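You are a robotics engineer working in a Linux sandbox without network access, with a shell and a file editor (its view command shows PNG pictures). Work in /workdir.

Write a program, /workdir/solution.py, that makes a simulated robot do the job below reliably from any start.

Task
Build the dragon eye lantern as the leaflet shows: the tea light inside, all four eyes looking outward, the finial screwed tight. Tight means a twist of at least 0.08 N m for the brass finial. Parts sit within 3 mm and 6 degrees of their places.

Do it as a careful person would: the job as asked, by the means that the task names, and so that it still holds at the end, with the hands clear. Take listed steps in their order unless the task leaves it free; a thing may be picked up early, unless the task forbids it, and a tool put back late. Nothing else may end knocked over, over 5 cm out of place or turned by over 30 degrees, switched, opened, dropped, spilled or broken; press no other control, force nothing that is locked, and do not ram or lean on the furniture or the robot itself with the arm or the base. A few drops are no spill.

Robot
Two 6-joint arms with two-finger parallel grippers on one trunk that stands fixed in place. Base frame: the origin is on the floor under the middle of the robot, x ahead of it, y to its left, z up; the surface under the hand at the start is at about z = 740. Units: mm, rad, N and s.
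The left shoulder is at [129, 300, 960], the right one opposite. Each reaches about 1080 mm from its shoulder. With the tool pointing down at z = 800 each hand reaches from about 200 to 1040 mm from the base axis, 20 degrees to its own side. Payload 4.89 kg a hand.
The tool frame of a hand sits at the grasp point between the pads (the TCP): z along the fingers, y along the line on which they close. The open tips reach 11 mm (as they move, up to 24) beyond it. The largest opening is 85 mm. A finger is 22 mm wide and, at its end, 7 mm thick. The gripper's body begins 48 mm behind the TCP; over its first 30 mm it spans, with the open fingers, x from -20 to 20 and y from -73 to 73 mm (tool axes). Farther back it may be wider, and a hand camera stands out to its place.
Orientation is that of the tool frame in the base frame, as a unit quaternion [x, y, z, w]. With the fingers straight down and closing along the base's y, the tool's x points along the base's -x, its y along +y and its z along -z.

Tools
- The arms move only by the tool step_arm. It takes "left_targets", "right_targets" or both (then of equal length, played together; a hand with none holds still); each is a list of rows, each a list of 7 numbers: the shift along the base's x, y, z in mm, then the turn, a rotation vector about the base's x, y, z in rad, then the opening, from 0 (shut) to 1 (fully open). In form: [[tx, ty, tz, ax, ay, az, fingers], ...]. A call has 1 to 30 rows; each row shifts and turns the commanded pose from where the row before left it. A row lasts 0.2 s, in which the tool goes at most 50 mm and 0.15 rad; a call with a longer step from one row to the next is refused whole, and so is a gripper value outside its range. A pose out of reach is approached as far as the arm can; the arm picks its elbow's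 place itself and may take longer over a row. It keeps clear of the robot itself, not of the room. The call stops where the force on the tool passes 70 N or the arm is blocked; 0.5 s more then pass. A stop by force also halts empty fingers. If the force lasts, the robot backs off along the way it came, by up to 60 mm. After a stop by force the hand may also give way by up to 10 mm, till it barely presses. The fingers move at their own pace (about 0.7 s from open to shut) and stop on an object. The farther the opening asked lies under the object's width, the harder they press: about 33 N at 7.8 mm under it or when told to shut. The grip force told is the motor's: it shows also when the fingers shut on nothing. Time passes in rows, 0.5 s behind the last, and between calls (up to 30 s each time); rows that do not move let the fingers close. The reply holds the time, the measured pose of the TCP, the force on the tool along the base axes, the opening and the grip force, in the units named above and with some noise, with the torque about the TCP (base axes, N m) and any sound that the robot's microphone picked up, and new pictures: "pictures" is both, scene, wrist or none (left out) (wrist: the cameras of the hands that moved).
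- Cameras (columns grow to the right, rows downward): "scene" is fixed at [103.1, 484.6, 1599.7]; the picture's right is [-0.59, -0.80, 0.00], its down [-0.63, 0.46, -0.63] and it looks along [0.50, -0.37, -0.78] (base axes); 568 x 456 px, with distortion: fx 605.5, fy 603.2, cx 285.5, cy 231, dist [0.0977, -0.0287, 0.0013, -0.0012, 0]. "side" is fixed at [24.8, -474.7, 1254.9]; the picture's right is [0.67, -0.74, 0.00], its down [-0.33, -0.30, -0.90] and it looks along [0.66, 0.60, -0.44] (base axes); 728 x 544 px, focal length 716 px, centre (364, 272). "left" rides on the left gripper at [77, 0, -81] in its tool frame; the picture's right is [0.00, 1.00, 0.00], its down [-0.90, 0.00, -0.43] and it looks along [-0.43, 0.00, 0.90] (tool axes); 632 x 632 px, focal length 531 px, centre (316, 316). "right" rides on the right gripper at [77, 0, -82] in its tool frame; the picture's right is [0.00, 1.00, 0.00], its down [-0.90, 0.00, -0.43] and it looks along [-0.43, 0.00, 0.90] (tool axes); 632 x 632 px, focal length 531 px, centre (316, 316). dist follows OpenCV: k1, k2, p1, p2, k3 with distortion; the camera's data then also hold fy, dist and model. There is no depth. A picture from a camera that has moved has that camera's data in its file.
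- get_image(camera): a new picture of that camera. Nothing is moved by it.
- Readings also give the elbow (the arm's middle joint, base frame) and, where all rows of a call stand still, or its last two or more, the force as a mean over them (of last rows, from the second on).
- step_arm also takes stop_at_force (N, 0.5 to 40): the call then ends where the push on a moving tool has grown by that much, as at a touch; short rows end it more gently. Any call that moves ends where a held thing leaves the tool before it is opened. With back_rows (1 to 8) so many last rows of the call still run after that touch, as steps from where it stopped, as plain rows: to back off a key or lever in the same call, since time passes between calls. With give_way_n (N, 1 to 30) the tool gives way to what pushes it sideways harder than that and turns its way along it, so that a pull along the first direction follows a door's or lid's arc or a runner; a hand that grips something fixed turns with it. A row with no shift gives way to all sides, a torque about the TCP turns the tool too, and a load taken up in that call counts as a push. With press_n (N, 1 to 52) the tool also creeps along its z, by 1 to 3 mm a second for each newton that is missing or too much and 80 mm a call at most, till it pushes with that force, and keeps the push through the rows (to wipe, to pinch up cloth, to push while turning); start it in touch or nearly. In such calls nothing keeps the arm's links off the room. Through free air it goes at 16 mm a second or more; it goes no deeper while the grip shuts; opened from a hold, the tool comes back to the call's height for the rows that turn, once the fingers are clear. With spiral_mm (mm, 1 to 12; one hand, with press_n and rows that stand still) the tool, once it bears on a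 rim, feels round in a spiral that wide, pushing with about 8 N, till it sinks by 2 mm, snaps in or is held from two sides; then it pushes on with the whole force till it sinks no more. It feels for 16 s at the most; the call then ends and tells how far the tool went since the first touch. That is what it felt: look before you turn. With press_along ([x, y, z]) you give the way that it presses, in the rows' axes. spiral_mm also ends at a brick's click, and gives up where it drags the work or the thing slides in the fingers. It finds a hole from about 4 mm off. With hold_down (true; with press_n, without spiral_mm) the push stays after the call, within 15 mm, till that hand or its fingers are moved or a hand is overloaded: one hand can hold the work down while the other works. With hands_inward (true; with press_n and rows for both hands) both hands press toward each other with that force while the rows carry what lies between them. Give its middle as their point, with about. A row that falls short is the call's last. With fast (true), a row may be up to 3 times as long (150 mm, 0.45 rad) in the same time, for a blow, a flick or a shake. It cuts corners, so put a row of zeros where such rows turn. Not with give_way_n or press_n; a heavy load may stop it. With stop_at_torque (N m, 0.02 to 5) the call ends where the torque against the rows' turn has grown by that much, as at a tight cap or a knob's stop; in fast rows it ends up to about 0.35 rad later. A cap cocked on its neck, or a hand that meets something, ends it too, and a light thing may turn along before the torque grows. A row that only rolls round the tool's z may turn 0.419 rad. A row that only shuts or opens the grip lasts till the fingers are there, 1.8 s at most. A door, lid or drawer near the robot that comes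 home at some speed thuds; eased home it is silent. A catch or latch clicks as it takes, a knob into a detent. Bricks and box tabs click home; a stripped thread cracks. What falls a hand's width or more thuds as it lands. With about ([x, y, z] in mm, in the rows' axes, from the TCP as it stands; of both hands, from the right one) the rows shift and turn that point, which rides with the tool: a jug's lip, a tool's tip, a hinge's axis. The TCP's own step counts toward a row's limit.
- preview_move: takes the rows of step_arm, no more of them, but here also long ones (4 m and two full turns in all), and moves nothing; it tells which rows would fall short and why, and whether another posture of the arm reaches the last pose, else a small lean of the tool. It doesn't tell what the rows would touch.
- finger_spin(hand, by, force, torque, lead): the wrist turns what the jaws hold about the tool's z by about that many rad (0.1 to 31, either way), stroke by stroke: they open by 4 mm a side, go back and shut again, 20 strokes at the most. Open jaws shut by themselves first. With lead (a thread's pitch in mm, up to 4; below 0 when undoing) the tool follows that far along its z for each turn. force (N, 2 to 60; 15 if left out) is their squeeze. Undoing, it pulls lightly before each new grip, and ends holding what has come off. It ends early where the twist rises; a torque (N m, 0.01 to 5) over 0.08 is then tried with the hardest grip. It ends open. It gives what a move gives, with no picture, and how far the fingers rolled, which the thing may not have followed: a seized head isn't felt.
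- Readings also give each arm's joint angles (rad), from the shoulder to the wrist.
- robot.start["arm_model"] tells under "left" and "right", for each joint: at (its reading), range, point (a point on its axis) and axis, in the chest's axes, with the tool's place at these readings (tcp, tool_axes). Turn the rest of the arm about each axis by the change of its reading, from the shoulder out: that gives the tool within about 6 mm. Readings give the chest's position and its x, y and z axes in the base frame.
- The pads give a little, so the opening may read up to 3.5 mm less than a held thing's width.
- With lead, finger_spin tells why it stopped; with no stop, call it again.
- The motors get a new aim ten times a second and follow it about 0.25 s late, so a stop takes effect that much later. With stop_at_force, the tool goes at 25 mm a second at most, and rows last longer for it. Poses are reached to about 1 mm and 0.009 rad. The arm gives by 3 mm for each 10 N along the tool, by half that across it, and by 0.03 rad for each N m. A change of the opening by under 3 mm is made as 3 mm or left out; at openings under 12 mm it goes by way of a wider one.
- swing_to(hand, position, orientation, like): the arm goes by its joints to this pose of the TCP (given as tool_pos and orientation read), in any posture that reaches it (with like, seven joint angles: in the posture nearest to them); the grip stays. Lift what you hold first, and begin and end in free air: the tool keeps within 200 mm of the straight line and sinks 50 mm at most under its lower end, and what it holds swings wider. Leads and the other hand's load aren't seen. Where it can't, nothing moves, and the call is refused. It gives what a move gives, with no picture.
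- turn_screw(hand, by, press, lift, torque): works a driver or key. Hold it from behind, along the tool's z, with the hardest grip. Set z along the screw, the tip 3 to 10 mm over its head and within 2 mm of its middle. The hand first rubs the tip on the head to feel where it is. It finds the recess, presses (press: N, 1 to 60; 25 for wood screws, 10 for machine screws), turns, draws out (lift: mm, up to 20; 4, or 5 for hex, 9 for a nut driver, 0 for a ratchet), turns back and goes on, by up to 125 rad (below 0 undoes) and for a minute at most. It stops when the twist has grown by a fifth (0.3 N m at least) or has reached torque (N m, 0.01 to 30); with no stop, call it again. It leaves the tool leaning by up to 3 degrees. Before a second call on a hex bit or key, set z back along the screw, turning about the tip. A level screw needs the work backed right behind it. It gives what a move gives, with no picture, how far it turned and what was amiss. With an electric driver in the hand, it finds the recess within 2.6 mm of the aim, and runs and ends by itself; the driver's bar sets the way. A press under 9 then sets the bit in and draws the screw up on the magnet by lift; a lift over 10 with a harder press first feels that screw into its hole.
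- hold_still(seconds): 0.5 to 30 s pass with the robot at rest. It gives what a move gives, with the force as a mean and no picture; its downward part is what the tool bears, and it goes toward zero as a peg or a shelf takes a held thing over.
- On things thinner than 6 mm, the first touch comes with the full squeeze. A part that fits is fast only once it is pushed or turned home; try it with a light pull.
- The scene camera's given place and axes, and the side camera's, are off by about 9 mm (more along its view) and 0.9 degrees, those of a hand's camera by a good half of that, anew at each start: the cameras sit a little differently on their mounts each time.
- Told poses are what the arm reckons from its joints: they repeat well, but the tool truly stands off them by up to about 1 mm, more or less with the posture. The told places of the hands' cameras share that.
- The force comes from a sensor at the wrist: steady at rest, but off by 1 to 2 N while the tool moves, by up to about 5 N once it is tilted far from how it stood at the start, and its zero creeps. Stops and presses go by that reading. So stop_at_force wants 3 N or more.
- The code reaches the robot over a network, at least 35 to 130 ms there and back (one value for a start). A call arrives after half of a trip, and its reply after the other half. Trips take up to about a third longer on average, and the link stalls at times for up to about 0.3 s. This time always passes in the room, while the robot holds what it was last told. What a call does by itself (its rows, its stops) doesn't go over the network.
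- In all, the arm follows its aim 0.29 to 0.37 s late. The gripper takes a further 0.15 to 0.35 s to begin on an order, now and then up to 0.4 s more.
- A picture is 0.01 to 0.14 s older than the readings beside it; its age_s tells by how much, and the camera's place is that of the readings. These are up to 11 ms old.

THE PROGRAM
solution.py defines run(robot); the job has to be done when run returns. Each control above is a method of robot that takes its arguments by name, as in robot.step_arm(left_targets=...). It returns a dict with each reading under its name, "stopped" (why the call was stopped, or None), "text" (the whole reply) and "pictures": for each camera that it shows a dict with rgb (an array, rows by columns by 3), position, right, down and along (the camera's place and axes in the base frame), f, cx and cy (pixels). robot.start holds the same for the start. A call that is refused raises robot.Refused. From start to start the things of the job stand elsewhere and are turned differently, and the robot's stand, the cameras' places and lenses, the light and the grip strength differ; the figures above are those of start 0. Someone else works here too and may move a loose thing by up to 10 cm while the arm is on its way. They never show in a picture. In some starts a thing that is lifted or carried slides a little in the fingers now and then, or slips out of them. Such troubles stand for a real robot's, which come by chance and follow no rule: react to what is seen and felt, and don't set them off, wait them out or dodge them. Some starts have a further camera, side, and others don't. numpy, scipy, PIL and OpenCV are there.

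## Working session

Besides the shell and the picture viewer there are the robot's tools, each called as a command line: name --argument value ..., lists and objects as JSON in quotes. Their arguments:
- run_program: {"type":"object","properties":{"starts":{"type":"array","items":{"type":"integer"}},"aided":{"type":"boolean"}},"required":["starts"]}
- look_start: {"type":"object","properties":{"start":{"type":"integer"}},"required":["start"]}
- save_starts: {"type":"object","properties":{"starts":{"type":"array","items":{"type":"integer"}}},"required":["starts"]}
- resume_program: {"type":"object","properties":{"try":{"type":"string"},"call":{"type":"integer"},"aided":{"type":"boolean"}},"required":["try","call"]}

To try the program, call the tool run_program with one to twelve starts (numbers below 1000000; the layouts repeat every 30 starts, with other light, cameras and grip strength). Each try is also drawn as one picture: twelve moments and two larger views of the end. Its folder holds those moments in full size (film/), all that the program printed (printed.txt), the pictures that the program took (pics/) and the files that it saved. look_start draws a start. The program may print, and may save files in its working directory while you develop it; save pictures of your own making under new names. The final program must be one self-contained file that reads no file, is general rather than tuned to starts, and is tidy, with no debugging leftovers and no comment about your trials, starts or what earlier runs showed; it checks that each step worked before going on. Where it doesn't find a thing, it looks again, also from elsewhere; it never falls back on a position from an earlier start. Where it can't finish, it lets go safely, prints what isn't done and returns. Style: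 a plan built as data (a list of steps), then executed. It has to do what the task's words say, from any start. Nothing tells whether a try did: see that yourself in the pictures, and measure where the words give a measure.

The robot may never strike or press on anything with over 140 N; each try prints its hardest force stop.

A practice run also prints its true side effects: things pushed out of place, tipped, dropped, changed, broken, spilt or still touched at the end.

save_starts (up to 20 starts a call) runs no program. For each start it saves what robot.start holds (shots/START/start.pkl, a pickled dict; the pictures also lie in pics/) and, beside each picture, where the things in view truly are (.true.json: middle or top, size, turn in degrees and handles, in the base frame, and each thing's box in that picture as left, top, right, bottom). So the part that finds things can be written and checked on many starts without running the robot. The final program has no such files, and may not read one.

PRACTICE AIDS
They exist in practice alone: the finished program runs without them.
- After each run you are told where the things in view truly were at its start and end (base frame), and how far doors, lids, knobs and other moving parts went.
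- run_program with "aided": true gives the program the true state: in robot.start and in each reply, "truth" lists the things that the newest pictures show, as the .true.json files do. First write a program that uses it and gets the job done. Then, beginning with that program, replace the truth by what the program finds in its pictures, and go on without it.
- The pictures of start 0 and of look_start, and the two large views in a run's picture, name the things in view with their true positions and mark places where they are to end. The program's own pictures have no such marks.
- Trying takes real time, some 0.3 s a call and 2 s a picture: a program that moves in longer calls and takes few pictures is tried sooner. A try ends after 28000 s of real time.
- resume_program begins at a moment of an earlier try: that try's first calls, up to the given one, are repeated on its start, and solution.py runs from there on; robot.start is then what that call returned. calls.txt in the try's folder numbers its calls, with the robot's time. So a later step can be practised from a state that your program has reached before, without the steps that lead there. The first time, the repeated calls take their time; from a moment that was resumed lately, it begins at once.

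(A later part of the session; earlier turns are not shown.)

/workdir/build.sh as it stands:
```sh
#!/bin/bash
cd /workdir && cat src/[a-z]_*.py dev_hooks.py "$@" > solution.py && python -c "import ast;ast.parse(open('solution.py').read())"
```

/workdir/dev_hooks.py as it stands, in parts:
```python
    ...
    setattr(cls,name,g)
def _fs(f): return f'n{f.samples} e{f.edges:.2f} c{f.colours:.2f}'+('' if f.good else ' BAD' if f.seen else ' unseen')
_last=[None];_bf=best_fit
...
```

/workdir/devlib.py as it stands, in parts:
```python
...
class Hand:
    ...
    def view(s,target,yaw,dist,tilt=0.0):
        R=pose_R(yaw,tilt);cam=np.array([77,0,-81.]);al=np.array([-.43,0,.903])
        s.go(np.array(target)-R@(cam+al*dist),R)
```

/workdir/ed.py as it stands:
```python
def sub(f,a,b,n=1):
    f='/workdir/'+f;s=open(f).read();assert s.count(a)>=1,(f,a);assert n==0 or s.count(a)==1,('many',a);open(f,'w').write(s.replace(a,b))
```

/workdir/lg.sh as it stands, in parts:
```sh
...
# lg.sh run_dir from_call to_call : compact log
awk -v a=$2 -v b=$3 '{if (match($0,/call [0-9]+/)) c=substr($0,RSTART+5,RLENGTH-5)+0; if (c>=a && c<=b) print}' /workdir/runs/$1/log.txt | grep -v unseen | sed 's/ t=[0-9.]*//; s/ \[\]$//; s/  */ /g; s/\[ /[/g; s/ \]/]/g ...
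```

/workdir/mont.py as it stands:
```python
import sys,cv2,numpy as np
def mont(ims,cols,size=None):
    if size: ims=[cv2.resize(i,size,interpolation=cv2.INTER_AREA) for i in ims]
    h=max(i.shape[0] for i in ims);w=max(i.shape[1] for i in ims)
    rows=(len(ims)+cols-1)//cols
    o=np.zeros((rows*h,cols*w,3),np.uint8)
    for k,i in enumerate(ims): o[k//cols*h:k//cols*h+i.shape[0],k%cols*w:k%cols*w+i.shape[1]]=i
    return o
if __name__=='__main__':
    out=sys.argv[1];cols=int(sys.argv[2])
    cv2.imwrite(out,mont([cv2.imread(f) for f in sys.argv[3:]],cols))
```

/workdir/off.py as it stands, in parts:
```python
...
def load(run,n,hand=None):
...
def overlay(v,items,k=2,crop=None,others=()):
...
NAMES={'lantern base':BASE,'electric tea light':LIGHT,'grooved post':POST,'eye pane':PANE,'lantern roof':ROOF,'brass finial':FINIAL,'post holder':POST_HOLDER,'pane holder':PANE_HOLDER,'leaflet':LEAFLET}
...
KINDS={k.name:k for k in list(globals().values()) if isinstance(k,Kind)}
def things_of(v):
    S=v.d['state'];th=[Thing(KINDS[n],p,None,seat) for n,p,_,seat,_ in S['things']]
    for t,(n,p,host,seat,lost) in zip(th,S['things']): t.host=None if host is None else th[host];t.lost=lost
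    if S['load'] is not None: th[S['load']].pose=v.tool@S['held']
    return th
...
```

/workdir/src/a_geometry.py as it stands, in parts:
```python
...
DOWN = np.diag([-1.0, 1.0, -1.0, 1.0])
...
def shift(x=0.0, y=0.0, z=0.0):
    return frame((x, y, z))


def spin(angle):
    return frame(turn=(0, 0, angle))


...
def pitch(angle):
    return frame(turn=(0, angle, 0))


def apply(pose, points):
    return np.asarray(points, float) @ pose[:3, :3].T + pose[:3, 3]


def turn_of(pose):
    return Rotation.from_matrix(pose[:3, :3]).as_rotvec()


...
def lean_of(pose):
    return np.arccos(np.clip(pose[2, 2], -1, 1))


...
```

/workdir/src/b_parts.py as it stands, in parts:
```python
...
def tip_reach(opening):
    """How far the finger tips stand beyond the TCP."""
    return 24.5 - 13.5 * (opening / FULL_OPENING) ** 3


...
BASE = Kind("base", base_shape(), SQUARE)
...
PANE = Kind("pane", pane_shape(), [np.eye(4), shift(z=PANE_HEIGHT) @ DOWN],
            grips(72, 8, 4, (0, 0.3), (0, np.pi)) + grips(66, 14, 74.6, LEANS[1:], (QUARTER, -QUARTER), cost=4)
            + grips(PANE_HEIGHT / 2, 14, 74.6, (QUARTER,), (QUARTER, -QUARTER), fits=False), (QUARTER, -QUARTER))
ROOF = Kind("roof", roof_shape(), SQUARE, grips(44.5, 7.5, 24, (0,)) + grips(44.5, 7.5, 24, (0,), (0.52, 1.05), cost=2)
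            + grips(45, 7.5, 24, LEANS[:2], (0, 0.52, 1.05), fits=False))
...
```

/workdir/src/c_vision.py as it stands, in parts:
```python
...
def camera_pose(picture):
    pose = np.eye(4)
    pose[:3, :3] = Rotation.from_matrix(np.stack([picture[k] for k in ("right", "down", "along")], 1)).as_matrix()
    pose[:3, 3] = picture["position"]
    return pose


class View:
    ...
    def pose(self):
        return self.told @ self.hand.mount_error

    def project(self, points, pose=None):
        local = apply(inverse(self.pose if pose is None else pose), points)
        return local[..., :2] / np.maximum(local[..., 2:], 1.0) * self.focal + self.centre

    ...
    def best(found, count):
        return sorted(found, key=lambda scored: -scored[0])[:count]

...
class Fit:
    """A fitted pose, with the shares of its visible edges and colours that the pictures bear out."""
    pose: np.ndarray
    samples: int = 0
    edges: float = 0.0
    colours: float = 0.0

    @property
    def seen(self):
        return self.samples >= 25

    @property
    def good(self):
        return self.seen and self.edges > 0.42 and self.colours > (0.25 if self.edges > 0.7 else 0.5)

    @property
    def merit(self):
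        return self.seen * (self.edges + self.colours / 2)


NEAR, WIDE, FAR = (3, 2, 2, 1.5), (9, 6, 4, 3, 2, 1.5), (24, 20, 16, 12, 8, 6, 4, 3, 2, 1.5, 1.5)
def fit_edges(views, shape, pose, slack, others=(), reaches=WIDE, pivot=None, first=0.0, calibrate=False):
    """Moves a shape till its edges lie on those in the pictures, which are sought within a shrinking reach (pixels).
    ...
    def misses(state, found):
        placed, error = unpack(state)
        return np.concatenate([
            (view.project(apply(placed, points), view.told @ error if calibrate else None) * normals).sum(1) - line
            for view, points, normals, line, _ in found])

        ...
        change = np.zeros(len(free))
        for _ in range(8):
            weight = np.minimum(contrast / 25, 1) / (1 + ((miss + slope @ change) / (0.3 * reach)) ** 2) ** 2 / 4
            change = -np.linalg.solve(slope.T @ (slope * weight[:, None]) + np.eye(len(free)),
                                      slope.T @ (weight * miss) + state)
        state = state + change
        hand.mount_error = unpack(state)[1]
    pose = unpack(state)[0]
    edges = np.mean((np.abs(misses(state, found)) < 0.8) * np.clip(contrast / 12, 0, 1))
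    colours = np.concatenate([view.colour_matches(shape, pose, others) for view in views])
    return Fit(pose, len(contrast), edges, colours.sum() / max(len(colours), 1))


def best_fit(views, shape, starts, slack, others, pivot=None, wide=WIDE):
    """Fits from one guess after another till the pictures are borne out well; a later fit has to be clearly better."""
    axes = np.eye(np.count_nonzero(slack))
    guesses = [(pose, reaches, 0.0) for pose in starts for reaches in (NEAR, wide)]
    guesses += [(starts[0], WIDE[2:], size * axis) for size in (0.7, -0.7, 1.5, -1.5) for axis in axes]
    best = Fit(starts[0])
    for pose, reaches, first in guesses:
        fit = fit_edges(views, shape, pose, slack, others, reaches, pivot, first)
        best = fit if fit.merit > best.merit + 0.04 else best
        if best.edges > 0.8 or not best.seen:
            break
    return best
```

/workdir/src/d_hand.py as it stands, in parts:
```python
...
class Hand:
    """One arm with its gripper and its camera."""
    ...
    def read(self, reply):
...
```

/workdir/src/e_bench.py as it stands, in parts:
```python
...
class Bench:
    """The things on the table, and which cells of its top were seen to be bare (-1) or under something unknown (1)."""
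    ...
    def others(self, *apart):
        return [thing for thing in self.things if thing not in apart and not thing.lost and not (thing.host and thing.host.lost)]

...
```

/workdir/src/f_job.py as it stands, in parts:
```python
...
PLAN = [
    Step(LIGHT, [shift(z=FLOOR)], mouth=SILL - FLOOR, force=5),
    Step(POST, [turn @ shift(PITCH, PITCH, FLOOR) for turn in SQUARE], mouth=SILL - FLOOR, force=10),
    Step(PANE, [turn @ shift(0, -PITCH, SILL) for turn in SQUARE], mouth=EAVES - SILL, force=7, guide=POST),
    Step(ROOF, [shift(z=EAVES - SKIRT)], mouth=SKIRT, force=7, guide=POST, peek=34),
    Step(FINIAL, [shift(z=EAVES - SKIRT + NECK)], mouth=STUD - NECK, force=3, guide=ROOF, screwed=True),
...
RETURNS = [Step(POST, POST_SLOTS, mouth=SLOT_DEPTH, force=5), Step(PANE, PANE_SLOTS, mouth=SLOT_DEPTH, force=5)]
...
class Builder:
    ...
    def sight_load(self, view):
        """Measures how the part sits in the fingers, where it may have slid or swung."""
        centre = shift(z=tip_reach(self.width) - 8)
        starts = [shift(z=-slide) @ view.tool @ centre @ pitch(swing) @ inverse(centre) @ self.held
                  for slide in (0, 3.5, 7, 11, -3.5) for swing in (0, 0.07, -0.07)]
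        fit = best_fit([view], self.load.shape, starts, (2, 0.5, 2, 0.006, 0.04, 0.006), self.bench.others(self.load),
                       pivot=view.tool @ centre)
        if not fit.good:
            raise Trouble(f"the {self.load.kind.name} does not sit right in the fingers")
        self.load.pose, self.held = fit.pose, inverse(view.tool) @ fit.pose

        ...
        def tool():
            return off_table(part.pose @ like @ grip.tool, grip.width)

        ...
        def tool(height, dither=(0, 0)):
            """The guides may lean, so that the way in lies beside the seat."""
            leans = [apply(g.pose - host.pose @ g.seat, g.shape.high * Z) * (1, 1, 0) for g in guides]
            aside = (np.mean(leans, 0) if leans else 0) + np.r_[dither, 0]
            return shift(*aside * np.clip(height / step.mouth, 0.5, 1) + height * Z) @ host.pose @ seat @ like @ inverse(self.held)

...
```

View /workdir/v/a.png

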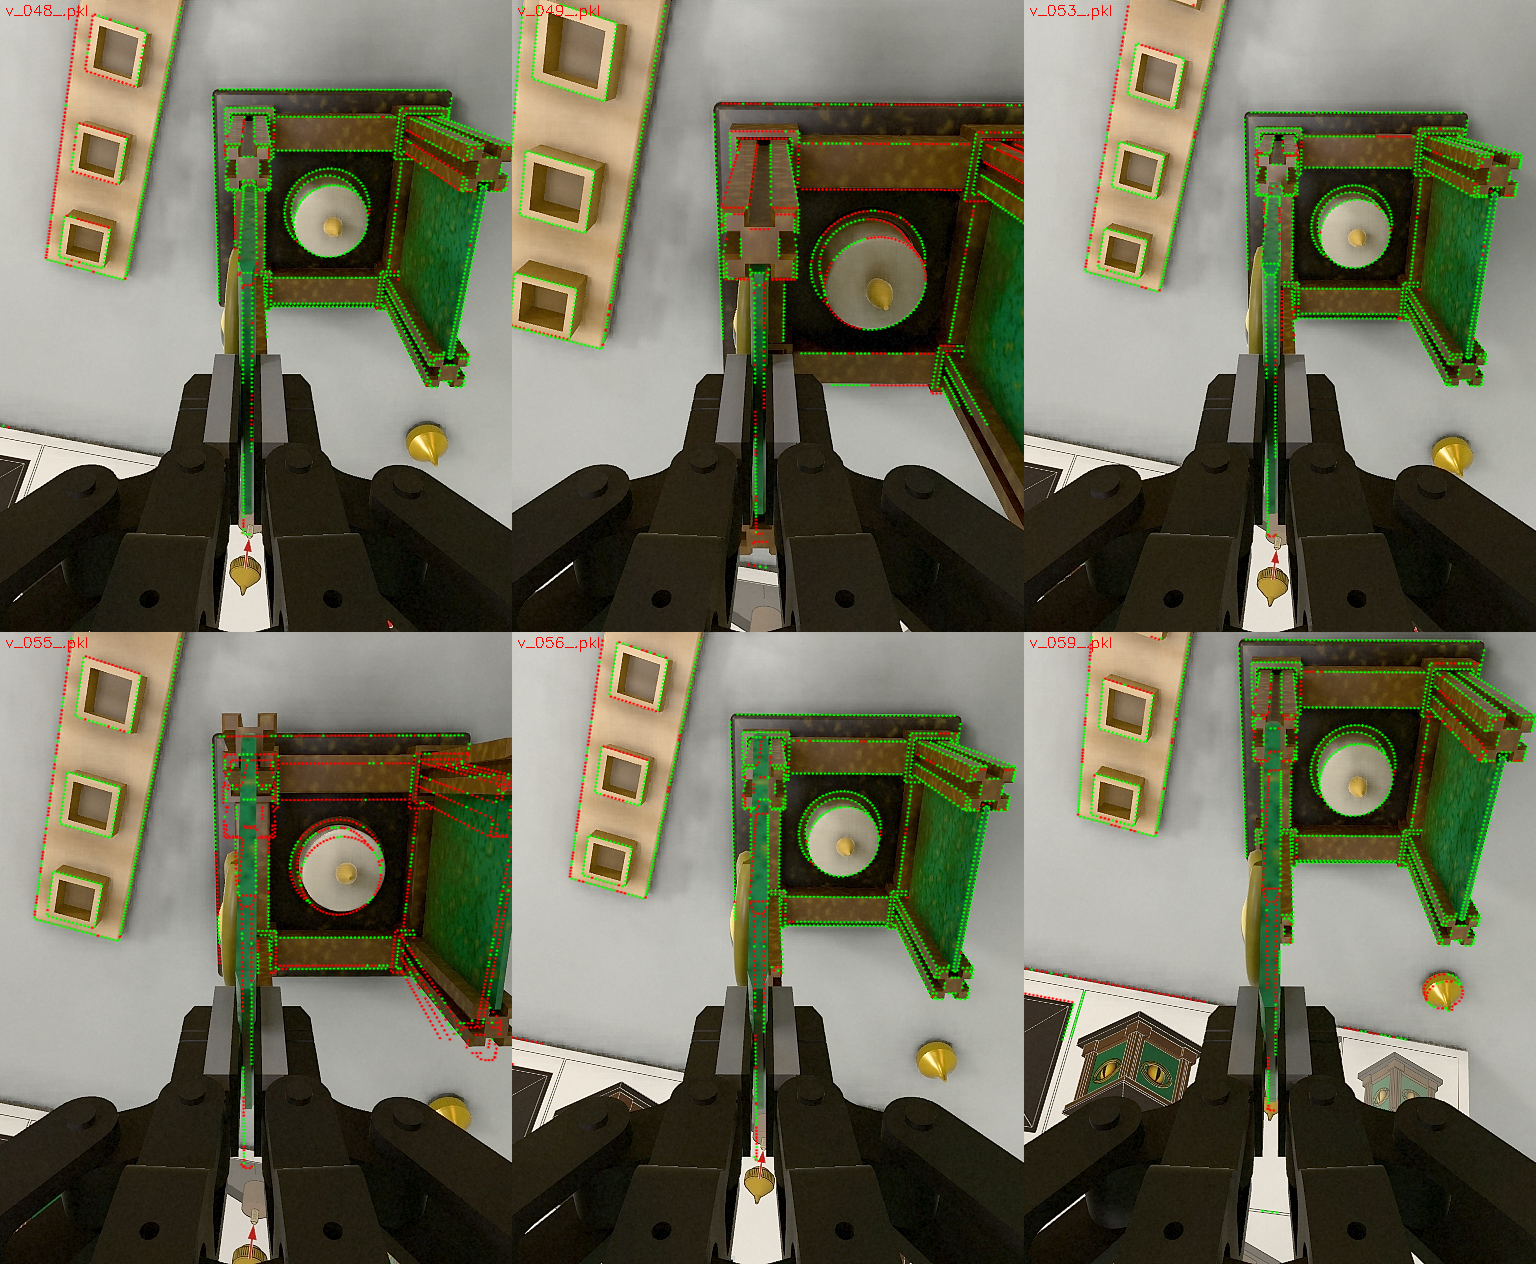

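```bash
cd /workdir && grep -n "PICK roof" -A42 runs/024_start1/log.txt | grep -v unseen | sed 's/ t=[0-9.]*//; s/ \[\]$//; s/  */ /g; s/\[ /[/g' | cut -c1-170 | head -50; cat > t.py <<'E'
exec(open('off.py').read())
# true in-hand positions of all loads in a batch
for R in sorted(glob.glob('/workdir/runs/%s_*'%sys.argv[1])):
    prev=None
    for f in sorted(glob.glob(R+'/v_*')):
        d=pickle.load(open(f,'rb'));S=d['state']
        if S['load'] is None: prev=None;continue
        K=KINDS[S['things'][S['load']][0]];tool=camera_pose(d)@inverse(d['mount'])
        c=apply(tool@S['held'],K.shape.middle)
        T=[t for t in d['truth'] or [] if NAMES.get(t['name']) is K]
        if not T: continue
        t=min(T,key=lambda t:np.linalg.norm(t['centre']-c));p=apply(inverse(tool),t['centre']);b=apply(S['held'],K.shape.middle)
        if prev is None: prev=b
        if np.abs((p-prev)[[0,2]]).max()>2.2: print(R[-8:],f[-9:-5],K.name,'true',p,'before',prev,'tilt',t['tilt'],'tool lean %.0f'%np.degrees(lean_of(tool@DOWN)));prev=p
E
python t.py 024
```

```text
223:PICK roof [602.97 -172.74 739.81] rot [0. 0. -4.8] grip [0. 0. 61.2] rot [0. 0. 0.]
224- look 49 call 200 at [602.22 -173.05 893.26] rot [0.05 -0.14 -4.71]
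225- fit roof n462 e0.89 c0.98 [0.11 0.41 -0.05] [0. 0. -0.]
226- look 50 call 203 at [603.16 -172.61 838.59] rot [0.02 -0.17 -4.65]
227- fit roof n502 e0.87 c1.00 [0.17 0.14 0.09] [0. 0. 0.03]
228- grip 15.0 call 207 p=[602.7 -172.8 801.5] F=[0.2 0.1 0. ] M=[0.05 0.08 0. ] w=24.1 gf=38.1 stop=None
229-PUT
230- look 51 call 211 at [610.09 129.03 931.45] rot [0.06 0.23 -26.24]
231-TROUBLE <run_path>.Trouble: the roof does not sit right in the fingers n504 e0.37 c0.99 BAD
232-SET DOWN
233- feel 4N to 795.2 call 216 p=[790.2 430.4 803.9] F=[-0.2 1.2 0.5] M=[-0.15 -0.04 0.01] w=23.8 gf=37.8 stop=row 12 : touch
234- grip 32 call 217 p=[790.2 430.4 803.9] F=[0. 0.8 0. ] M=[-0.11 0. 0. ] w=31.7 gf=0.1 stop=None
235-== call 219 cpu=71
236:PICK roof [790. 430. 740.] rot [0. 0. 15.] grip [0. 0. 61.2] rot [0. 0. 0.]
237- look 52 call 221 at [789.58 430.48 892.24] rot [-0.05 -0.14 15.38]
238- fit roof n464 e0.84 c0.99 [0.17 0.74 -0.27] [0. 0. -2.9]
239- look 53 call 224 at [790.31 430.8 837.97] rot [0.04 -0.07 12.17]
240- fit roof n501 e0.84 c1.00 [-0. -0.2 0.11] [0. 0. -0.03]
241- grip 15.0 call 228 p=[789.8 430.6 801.1] F=[-1.4 0.2 1.6] M=[-0.2 -0.09 -0.03] w=24.1 gf=31.7 stop=None
242-PUT
243- look 54 call 232 at [609.48 128.92 932.31] rot [0.23 0.46 -26.33]
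244-TROUBLE <run_path>.Trouble: the roof does not sit right in the fingers n508 e0.33 c0.96 BAD
245-SET DOWN
246- feel 4N to 795.2 call 237 p=[790.3 430.7 806.8] F=[-0.7 0.7 1. ] M=[-0.16 -0.09 0.05] w=23.8 gf=31.1 stop=row 10 : touch
247- grip 32 call 238 p=[790.3 430.7 806.7] F=[-0.7 0.3 0.4] M=[-0.03 -0.07 0.02] w=32.0 gf=0.0 stop=None
248-== call 240 cpu=73
249:PICK roof [790. 430. 740.] rot [0. 0. 15.] grip [0. 0. 61.2] rot [0. 0. 0.]
250- look 55 call 242 at [789.9 430.54 892.32] rot [-0.13 0.25 15.26]
251- fit roof n458 e0.87 c1.00 [0.61 1.02 -0.02] [0. 0. -5.85]
252- look 56 call 245 at [790.37 431.16 837.45] rot [0.1 -0.12 9.42]
253- fit roof n500 e0.84 c1.00 [-0.05 0.27 -0.16] [0. 0. 0.]
254- grip 15.0 call 249 p=[790.3 431.3 800.6] F=[-0.4 0.2 0.2] M=[-0.11 -0.01 0. ] w=24.1 gf=31.6 stop=None
255-PUT
256- look 57 call 253 at [609.53 128.92 930.74] rot [0.15 0.37 -26.38]
257- load n513 e0.73 c1.00 [0.28 0.1 0.27] [-0.11 0.18 -0.26] held [-0.2 0.21 60.93] rot [0.18 0.12 0.26]
258- fit base n236 e0.57 c1.00 [0.28 0.02 -0.01] [0. 0. -0.13]
259- fit post n127 e0.76 c0.83 [-0.11 -0.07 0.04] [-0.03 -0.03 0.03]
261- fit post n122 e0.88 c0.67 [0.06 0.09 -0.01] [0.09 0.02 0.19]
263- look 58 call 256 at [578.83 144.23 919. ] rot [0.47 -0.05 -26.38]
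264- load n512 e0.77 c1.00 [0. 0.01 0.02] [-0.04 0.04 -0.02] held [-0.2 0.22 60.91] rot [0.23 0.13 0.28]
265- fit base n203 e0.88 c0.95 [-0.49 0.04 -0.02] [0. 0. 0.13]
266- fit post n39 e0.98 c0.95 [-0.11 0.03 -0. ] [0.05 -0.09 0.1 ]
268- fit post n32 e0.93 c0.79 [-0.19 -0.02 0. ] [-0.04 0.16 0.03]
270- feel 7N to 896.7 call 258 p=[579. 143.9 904.6] F=[-0.5 0.7 0.3] M=[-0.13 -0.02 -0.01] w=24.1 gf=31.6 stop=row 16 : touch
271- grip 32 call 259 p=[579. 143.9 904.6] F=[-0.4 0.5 0.1] M=[-0.07 -0.06 0.01] w=32.0 gf=0.1 stop=None
272- look 59 call 262 at [578.6 144.02 944.38] rot [-0.01 -0.39 -26.41]
273- fit base n173 e0.96 c0.95 [0.36 -0.17 -0.03] [0. 0. -0.04]
274- fit roof n494 e0.82 c0.99 [-0.22 0.02 -0.62] [-0.15 0.16 -0.2 ]
275-== call 262 cpu=77
276-PICK finial [718.67 138.75 739.94] rot [0. 0. 2.54] grip [0. 0. 26.07] rot [0. 0. 0.]
4_start0 _030 post true [ 1.1  -0.59 40.68] before [-0.   -0.   38.41] tilt 1 tool lean 1
4_start0 _053 pane true [ 0.81  2.89 53.11] before [ 0.    2.27 47.1 ] tilt 0 tool lean 0
4_start1 _014 tea light true [ 0.95  0.22 12.98] before [0.   0.   7.79] tilt 0 tool lean 0
4_start1 _017 post true [-1.   -0.05 58.88] before [ 0.   -0.   38.41] tilt 1 tool lean 0
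4_start1 _022 post true [-0.32  0.38 57.44] before [ 0.    0.   38.41] tilt 1 tool lean 0
4_start1 _031 post true [-1.16 -0.07 41.2 ] before [-0.   -0.   38.41] tilt 0 tool lean 0
4_start1 _051 roof true [-0.06 -0.07 31.45] before [-0.   0.  28.7] tilt 1 tool lean 0
4_start1 _054 roof true [-0.71  0.24 32.31] before [ 0.   0.  28.7] tilt 1 tool lean 1
_start10 _035 post true [ 0.21  0.27 41.27] before [-0.   -0.   38.41] tilt 0 tool lean 0
4_start5 _115 finial true [ 0.64  3.62 16.27] before [ 0.    0.   10.67] tilt 126 tool lean 0
4_start7 _015 tea light true [ 2.42 -0.42  7.97] before [0.   0.   7.79] tilt 4 tool lean 0
4_start8 _025 post true [-0.89  0.94 40.96] before [ 0.   -0.   38.41] tilt 1 tool lean 0
4_start8 _047 pane true [-0.64 -3.56 54.91] before [ 0.   -2.27 47.1 ] tilt 0 tool lean 0
4_start8 _055 pane true [13.97 -3.6  46.58] before [-0.64 -3.56 54.91] tilt 32 tool lean 3
4_start8 _058 pane true [16.46 -2.78 45.11] before [13.97 -3.6  46.58] tilt 27 tool lean 7
4_start8 _061 pane true [22.94 -2.57 35.46] before [16.46 -2.78 45.11] tilt 40 tool lean 16
4_start8 _069 pane true [ 8.62  0.93 41.  ] before [10.92 -0.   39.69] tilt 0 tool lean 31
4_start8 _087 pane true [ 0.26 -3.34 51.33] before [ 0.   -2.27 47.1 ] tilt 0 tool lean 0
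4_start9 _083 pane true [14.04  0.03 37.11] before [15.69 -0.   34.78] tilt 179 tool lean 45
```

```bash
cd /workdir && cat > t.py <<'E'
exec(open('off.py').read())
ims=[]
for R,n in (('024_start8',47),('024_start8',49),('024_start8',42),('024_start0',53),('024_start6',48),('024_start9',37),('024_start5',42),('024_start7',46)):
    for n in range(n,n+6):
        v=load('/workdir/runs/'+R,n);S=v.d['state']
        if S['load'] is not None and S['things'][S['load']][0]=='pane': break
    im=(255*(v.image[...,::-1]/255)**.6).astype(np.uint8)
    c=v.project(apply(v.tool,[[0,0,0]]))[0].astype(int)
    im=cv2.resize(im[150:570,c[0]-36:c[0]+36],None,fx=3,fy=3,interpolation=cv2.INTER_CUBIC);cv2.putText(im,R[4:]+' %d'%n,(5,15),0,0.5,(0,0,255),1);ims.append(im)
cv2.imwrite('v/a.png',np.hstack(ims))
E
python t.py
```

```text
(no output)
```

View /workdir/v/a.png

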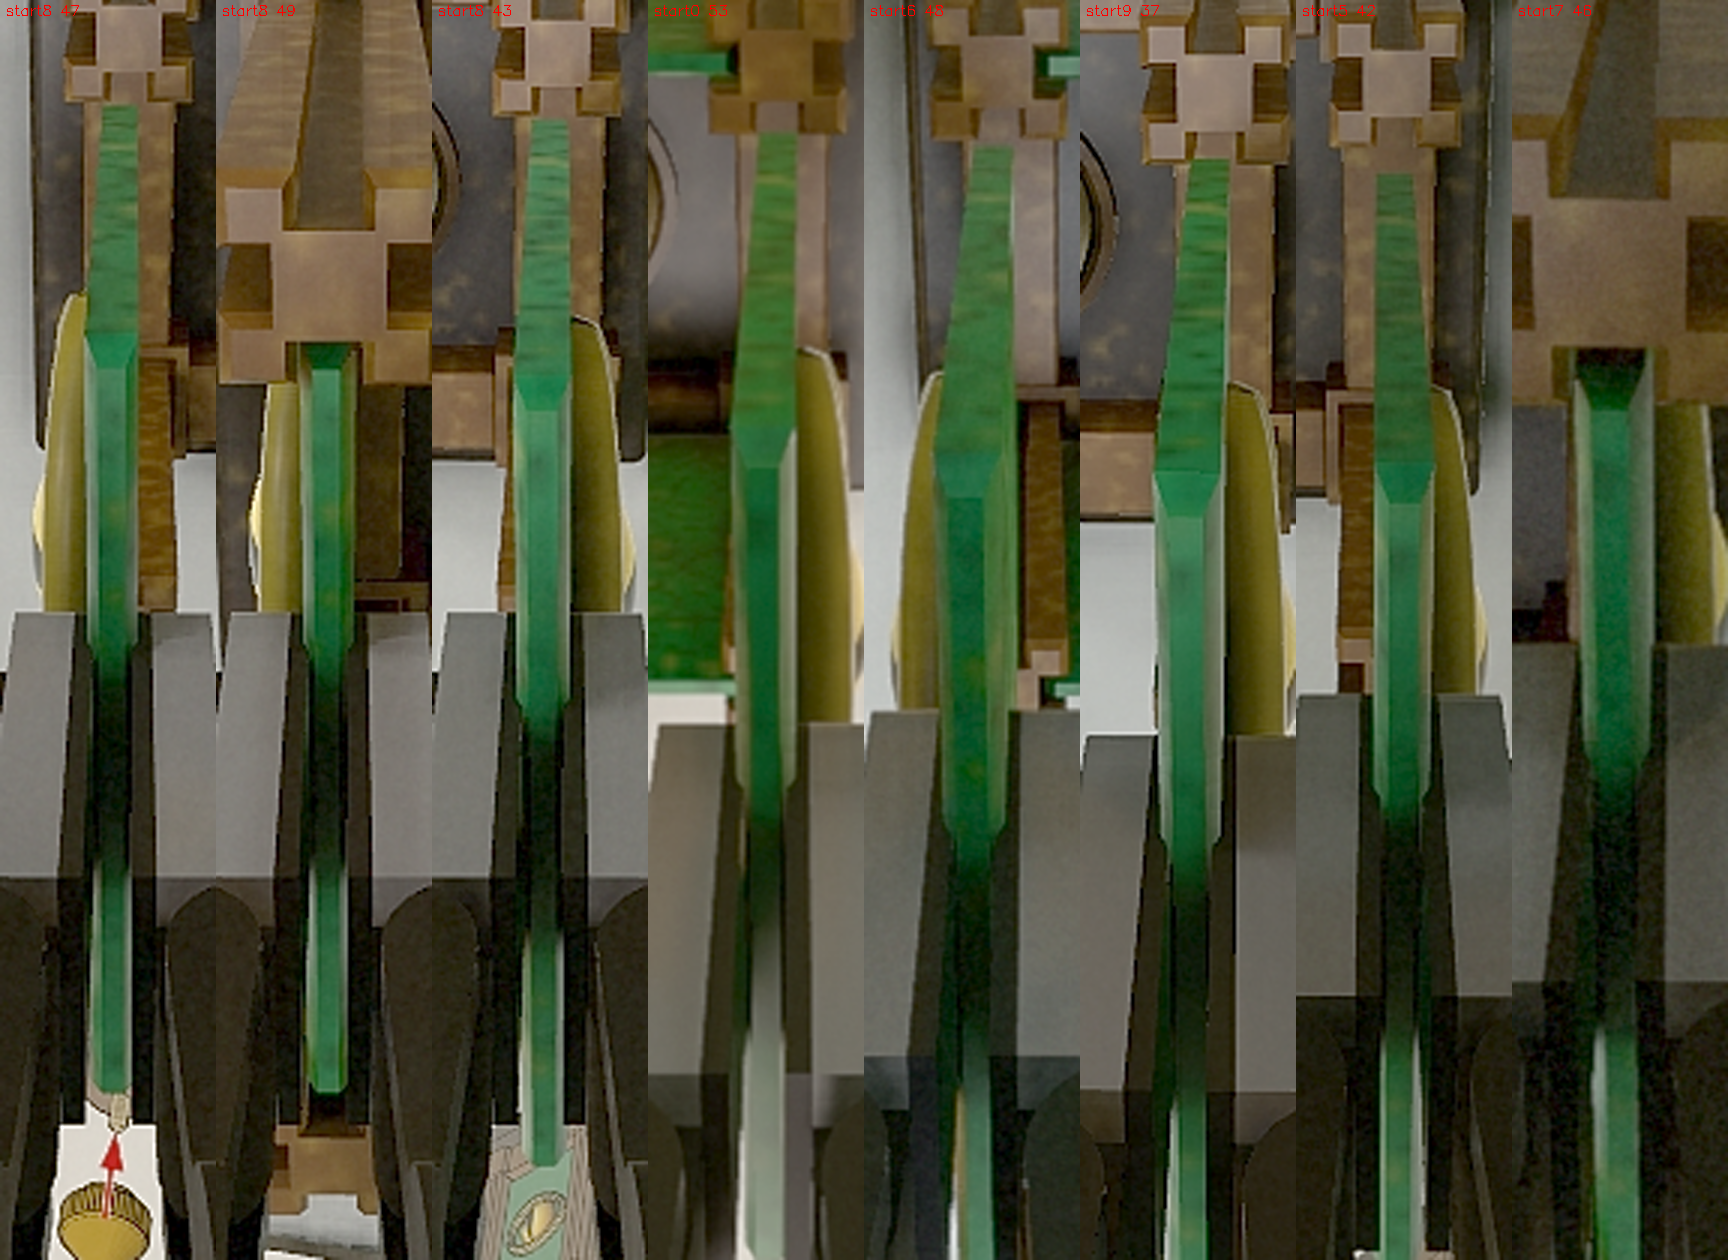

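```bash
cd /workdir && cat >> off.py <<'E'
def builder_of(v):
    S=v.d['state'];b=Builder.__new__(Builder);b.bench=Bench();b.bench.things=th=things_of(v);b.bench.clutter=S['clutter'].copy()
    h=b.hand=Hand.__new__(Hand);h.side,h.sign,h.shoulder='left',1,np.array([60.,420,960]);h.mount,h.mount_error,h.grey,h.aim,h.grip=S['mount'],S['err'],S['grey'],S['aim'],S['grip']
    for t in th:
        for step in PLAN+RETURNS:
            for s in step.seats:
                if t.seat is not None and t.kind is step.part and np.allclose(s,t.seat): t.seat=s
    b.load=None if S['load'] is None else th[S['load']];b.held,b.width=S['held'],S['width'];b.base=[t for t in th if t.kind is BASE][0]
    return b
E
cat > t_load.py <<'E'
exec(open('off.py').read())
import multiprocessing as mp
last=[None];_bf=best_fit
def best_fit(*a,**k):
    last[0]=_bf(*a,**k);return last[0]
def job(a):
    R,n,held,slide,swing=a;v=load(R,n);b=builder_of(v);K=b.load.kind
    c=shift(z=tip_reach(b.width)-8)
    b.held=shift(z=-slide)@c@pitch(-swing)@inverse(c)@held
    c=apply(v.tool@held,K.shape.middle)
    t=min([t for t in v.d['truth'] if NAMES.get(t['name']) is K],key=lambda t:np.linalg.norm(t['centre']-c))
    t0=time.time()
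    try: b.sight_load(v);ok=True
    except Trouble: ok=False
    f=last[0];e=(apply(f.pose,K.shape.middle)-t['centre'])@v.tool[:3,:3]
    return K.name,R[-7:],n,slide,swing,ok,f.edges,f.colours,e[0],e[2],np.degrees(lean_of(f.pose))-t['tilt'],time.time()-t0
jobs=[]
kinds=sys.argv[2].split(',');perts=eval(sys.argv[3]) if len(sys.argv)>3 else [(0,0)]
for R in sorted(glob.glob('/workdir/runs/%s_*'%sys.argv[1])):
    prev=None
    for f in sorted(glob.glob(R+'/v_*')):
        d=pickle.load(open(f,'rb'));S=d['state']
        if S['load'] is None: prev=None;continue
        name=S['things'][S['load']][0]
        if prev is None:
            prev=S['held']
            if name.split()[-1] in kinds and any(NAMES.get(t['name']) is KINDS[name] for t in d['truth']): jobs+=[(R,int(f[-8:-5]),prev,*p) for p in perts]
with mp.Pool(2) as P: res=P.map(job,jobs)
for k in sorted({r[0] for r in res}):
  for p in perts:
    rs=[r for r in res if r[0]==k and r[3:5]==p];A=np.array([r[6:] for r in rs])
    print(k,p,len(rs),'edges min/med',A[:,0].min().round(2),np.median(A[:,0]).round(2),'med err',np.median(A[:,2:5],0),'sd',A[:,2:5].std(0),'t %.1f'%A[:,5].mean())
    for r in rs:
        if not r[5] or abs(r[8])>1.6 or abs(r[9]-np.median(A[:,3]))>2 or abs(r[10])>1.7: print('   ',r[1:3],r[5],np.array(r[6:]))
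E
python t_load.py 024 pane,post,roof,light,finial
```

```text
finial (0, 0) 8 edges min/med 0.42 0.87 med err [-0.19  0.24  0.57] sd [ 0.54  1.7  41.82] t 0.1
    ('_start5', 115) False [   0.42    0.68   -1.31    5.03 -125.75    0.65]
pane (0, 0) 35 edges min/med 0.54 0.83 med err [ 0.03 -0.24  0.31] sd [ 0.69  1.66 29.85] t 0.3
    ('_start0', 57) True [ 0.82  0.9   0.41 -3.11  0.08  0.39]
    ('_start6', 48) True [ 0.73  0.91 -0.47 -2.77  0.22  0.76]
    ('_start6', 70) True [ 0.69  0.91 -0.63 -2.37  0.56  0.75]
    ('_start8', 47) True [ 0.82  0.78  1.53 -7.86  0.68  0.05]
    ('_start8', 87) True [ 0.83  0.91 -0.22 -4.39  0.41  0.03]
    ('_start9', 82) True [   0.99    1.      0.98   -1.12 -178.85    0.04]
post (0, 0) 32 edges min/med 0.73 0.83 med err [-0.08  0.07  0.24] sd [0.74 3.22 0.49] t 0.3
    ('_start1', 17) True [  0.73   0.88   0.55 -13.95  -0.66   1.01]
    ('_start1', 22) True [  0.74   0.94   0.8  -11.58  -0.06   1.  ]
    ('_start8', 24) True [ 0.82  0.99  1.44 -2.1   0.79  0.04]
roof (0, 0) 10 edges min/med 0.33 0.72 med err [0.09 0.53 0.36] sd [0.61 0.44 2.18] t 1.1
    ('_start1', 51) False [0.37 0.99 0.46 0.93 4.74 1.29]
    ('_start1', 54) False [0.33 0.96 1.41 0.72 6.58 1.3 ]
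tea light (0, 0) 8 edges min/med 0.66 0.84 med err [-0.16 -0.35  0.23] sd [0.35 0.59 1.33] t 0.3
    ('_start0', 13) True [ 0.66  0.63  0.47 -0.84  4.13  0.74]
```

```bash
cd /workdir && cp -r src src_024 && python - <<'E'
from ed import sub
sub('src/c_vision.py','''    """A fitted pose, with the shares of its visible edges and colours that the pictures bear out."""
    pose: np.ndarray
    samples: int = 0
    edges: float = 0.0
''','''    """A fitted pose, with the shares of its visible edges and colours that the pictures bear out.

    In telling, each bit of edge counts by how much it pins the pose down.
    """
    pose: np.ndarray
    samples: int = 0
    edges: float = 0.0
    telling: float = 0.0
''')
sub('src/c_vision.py','''        return self.seen * (self.edges + self.colours / 2)''','''        return self.seen * (self.edges + self.telling + self.colours) / 2''')
sub('src/c_vision.py','''    edges = np.mean((np.abs(misses(state, found)) < 0.8) * np.clip(contrast / 12, 0, 1))
''','''    borne_out = (np.abs(misses(state, found)) < 0.8) * np.clip(contrast / 12, 0, 1)
    leverage = (slope @ inverse(slope.T @ slope + np.eye(len(free))) * slope).sum(1)
''')
sub('src/c_vision.py','''Fit(pose, len(contrast), edges, colours''','''Fit(pose, len(contrast), borne_out.mean(), np.average(borne_out, weights=leverage), colours''')
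sub('src/c_vision.py','''if best.edges > 0.8 or not best.seen:''','''if min(best.edges, best.telling) > 0.75 or not best.seen:''')
sub('src/f_job.py','''        starts = [shift(z=-slide) @ view.tool @ centre @ pitch(swing) @ inverse(centre) @ self.held
                  for slide in (0, 3.5, 7, 11, -3.5) for swing in (0, 0.07, -0.07)]
        fit = best_fit([view], self.load.shape, starts, (2, 0.5, 2, 0.006, 0.04, 0.006), self.bench.others(self.load),
                       pivot=view.tool @ centre)
''','''        rolls = (0, 0.07, -0.07) if self.load.kind is ROOF else (0,)
        starts = [shift(z=-slide) @ view.tool @ centre @ pitch(swing) @ spin(roll) @ inverse(centre) @ self.held
                  for swing in (0, 0.07, -0.07) for roll in rolls for slide in (0, 3, 6, 9, 12, 15, 18, 21, -3)]
        slack = 1, 0.5, 2, 0.008, 0.03, max(*rolls, 0.006)
        fit = best_fit([view], self.load.shape, starts, slack, self.bench.others(self.load), pivot=view.tool @ centre)
''')
sub('t_load.py','f.edges,f.colours,e[0]','f.edges,f.telling,e[0]')
sub('t_load.py',"np.median(A[:,0]).round(2),'med err'","np.median(A[:,0]).round(2),'tell',A[:,1].min().round(2),np.median(A[:,1]).round(2),'med err'")
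sub('dev_hooks.py',"e{f.edges:.2f} c","e{f.edges:.2f} t{f.telling:.2f} c")
E
export OMP_NUM_THREADS=1; python t_load.py 024 pane,post,roof,light,finial
```

```text
finial (0, 0) 8 edges min/med 0.44 0.85 tell 0.39 0.83 med err [-0.26  0.29  0.53] sd [ 0.44  1.2  41.85] t 0.2
    ('_start5', 115) True [   0.44    0.39   -0.63    3.52 -125.87    1.01]
pane (0, 0) 35 edges min/med 0.58 0.82 tell 0.52 0.8 med err [ 0.01 -0.22  0.31] sd [ 0.77  1.59 29.86] t 0.4
    ('start10', 50) True [ 0.77  0.78 -0.9   3.74  0.95  0.07]
    ('_start5', 42) True [ 0.81  0.84  0.37 -2.68  0.31  0.29]
    ('_start5', 50) True [ 0.86  0.84  0.95 -2.69  0.19  0.27]
    ('_start6', 40) True [ 0.8   0.63 -1.71  1.15  0.3   1.18]
    ('_start7', 40) True [ 0.64  0.73  0.53 -2.24  0.32  1.14]
    ('_start8', 47) True [ 0.82  0.79  1.06 -4.91  0.39  0.09]
    ('_start8', 87) True [ 0.87  0.78  0.14 -4.93  1.27  0.06]
    ('_start9', 82) True [   0.99    0.99    0.98   -1.12 -178.85    0.04]
post (0, 0) 32 edges min/med 0.72 0.88 tell 0.61 0.83 med err [-0.1   0.27  0.19] sd [0.7  0.71 0.39] t 0.4
    ('_start1', 17) True [ 0.83  0.74  1.06 -2.34 -0.67  1.55]
roof (0, 0) 10 edges min/med 0.69 0.73 tell 0.69 0.75 med err [0.08 0.47 0.22] sd [0.43 0.4  0.33] t 3.2
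tea light (0, 0) 8 edges min/med 0.65 0.83 tell 0.63 0.81 med err [-0.42 -0.3   0.14] sd [0.5  0.91 0.38] t 0.3
    ('_start6', 13) True [ 0.76  0.77 -1.54  1.85  0.75  0.07]
```

```bash
cd /workdir && cat > t.py <<'E'
exec(open('off.py').read())
ims=[]
for R,n in (('024_start8',47),('024_start8',87),('024_start10',50),('024_start5',42),('024_start6',40),('024_start7',40)):
    v=load('/workdir/runs/'+R,n);b=builder_of(v);c=shift(z=tip_reach(4)-8)
    t=min([t for t in v.d['truth'] if t['name']=='eye pane'],key=lambda t:np.linalg.norm(t['centre']-b.load.middle))
    tz=(t['centre']-b.load.middle)@v.tool[:3,:3];print(R,n,'true',tz)
    for s in (-3,0,3,6,9,12):
        f=fit_edges([v],PANE.shape,shift(z=-s)@v.tool@b.held,(1,.5,2,.008,.03,.006),b.bench.others(b.load),NEAR,v.tool@c)
        print('  ',s,f'{f.edges:.2f} {f.telling:.2f} {f.colours:.2f}',(apply(f.pose,PANE.shape.middle)-b.load.middle)@v.tool[:3,:3],np.degrees(turn_of(inverse(v.tool)@f.pose@inverse(b.held))))
    b.sight_load(v)
    x=int(v.project(apply(v.tool,[[0,0,0]]))[0][0])
    ims.append(overlay(v,[(PANE.shape,b.load.pose)],3,(x-40,160,x+40,620),[]))
cv2.imwrite('v/a.png',np.hstack(ims))
E
python t.py
```

```text
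024_start8 47 true [-0.64 -1.29  7.81]
   -3 0.71 0.63 0.68 [-0.15 -0.05 -2.65] [ 0.08 -0.29 -0.2 ]
   0 0.81 0.73 0.71 [ 0.03 -0.04  0.04] [ 0.02  0.01 -0.24]
   3 0.81 0.68 0.80 [ 0.04 -0.04  2.89] [-0.03  0.16 -0.26]
   6 0.88 0.83 0.79 [ 0.17 -0.05  6.  ] [-0.07 -0.12 -0.27]
   9 0.83 0.66 0.75 [-0.03 -0.06  8.17] [-0.07  0.41 -0.24]
   12 0.68 0.54 0.78 [ 0.28 -0.08 11.99] [-0.04  0.22 -0.19]
024_start8 87 true [ 0.26 -1.07  4.23]
   -3 0.78 0.68 0.82 [ 0.11 -0.15 -2.98] [ 0.05 -0.16 -0.22]
   0 0.82 0.58 0.91 [ 0.06 -0.13 -0.14] [-0.    0.17 -0.26]
   3 0.87 0.69 0.79 [ 0.16 -0.12  3.02] [-0.03  0.02 -0.26]
   6 0.88 0.81 0.79 [-0.34 -0.16  5.3 ] [ 0.    0.07 -0.23]
   9 0.66 0.52 0.83 [ 0.43 -0.18  9.08] [-0.01  0.43 -0.14]
   12 0.63 0.50 0.80 [ 0.24 -0.21 11.74] [ 0.01  0.38 -0.11]
024_start10 50 true [ 1.11 -0.77 -1.44]
   -3 0.62 0.45 0.85 [ 0.09 -0.28 -2.79] [ 0.01 -0.13 -0.04]
   0 0.72 0.69 0.90 [ 0.07 -0.31  0.08] [-0.03 -0.25 -0.07]
   3 0.77 0.78 0.85 [ 0.21 -0.3   2.29] [-0.1   0.83 -0.09]
   6 0.59 0.59 0.85 [-0.12 -0.36  5.65] [-0.03 -0.04 -0.  ]
   9 0.51 0.38 0.85 [-0.1  -0.38  8.78] [-0.04 -0.03  0.03]
   12 0.28 0.27 0.85 [ 0.26 -0.02 12.06] [ 0.05  0.26 -0.02]
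024_start5 42 true [-0.18  0.92  0.01]
   -3 0.81 0.84 0.96 [ 0.19 -0.   -2.66] [-0.16 -0.18 -0.12]
   0 0.73 0.74 0.96 [-0.25  0.04 -0.24] [-0.15 -0.39 -0.15]
   3 0.65 0.43 0.91 [ 0.15 -0.12  3.06] [-0.12  0.24  0.09]
   6 0.61 0.44 0.88 [ 0.06 -0.07  5.86] [-0.13  0.1   0.02]
   9 0.58 0.50 0.88 [ 0.13 -0.03  8.87] [-0.11  0.32 -0.03]
   12 0.56 0.49 0.89 [ 0.12  0.02 12.12] [-0.11  0.02 -0.09]
024_start6 40 true [ 1.83  0.73 -1.2 ]
   -3 0.64 0.48 0.80 [-0.03  0.18 -3.05] [-0.05 -0.28  0.35]
   0 0.75 0.61 0.69 [ 0.05  0.11 -0.07] [-0.16 -0.44  0.4 ]
   3 0.51 0.55 0.72 [0.49 0.19 2.45] [-0.15  0.79  0.04]
   6 0.41 0.39 0.69 [0.05 0.1  5.75] [-0.14  0.22  0.06]
   9 0.40 0.40 0.74 [-0.39  0.01  8.65] [-0.13 -0.19  0.08]
   12 0.35 0.34 0.70 [-0.37  0.04 11.53] [-0.17  0.02  0.02]
024_start7 40 true [-0.75 -1.15  0.05]
   -3 0.44 0.38 0.78 [ 0.1  -0.29 -3.45] [ 0.27  0.45 -0.18]
   0 0.46 0.48 0.75 [ 0.25 -0.35  0.09] [ 0.19  0.27 -0.14]
   3 0.37 0.36 0.76 [-0.04 -0.37  3.09] [ 0.1  -0.18 -0.1 ]
   6 0.36 0.36 0.72 [ 0.3  -0.45  6.1 ] [ 0.12  0.16 -0.01]
   9 0.20 0.17 0.67 [ 0.07 -0.04  9.01] [-0.01  0.03 -0.  ]
   12 0.26 0.22 0.65 [-0.03  0.24 11.96] [ 0.01 -0.06  0.06]
```

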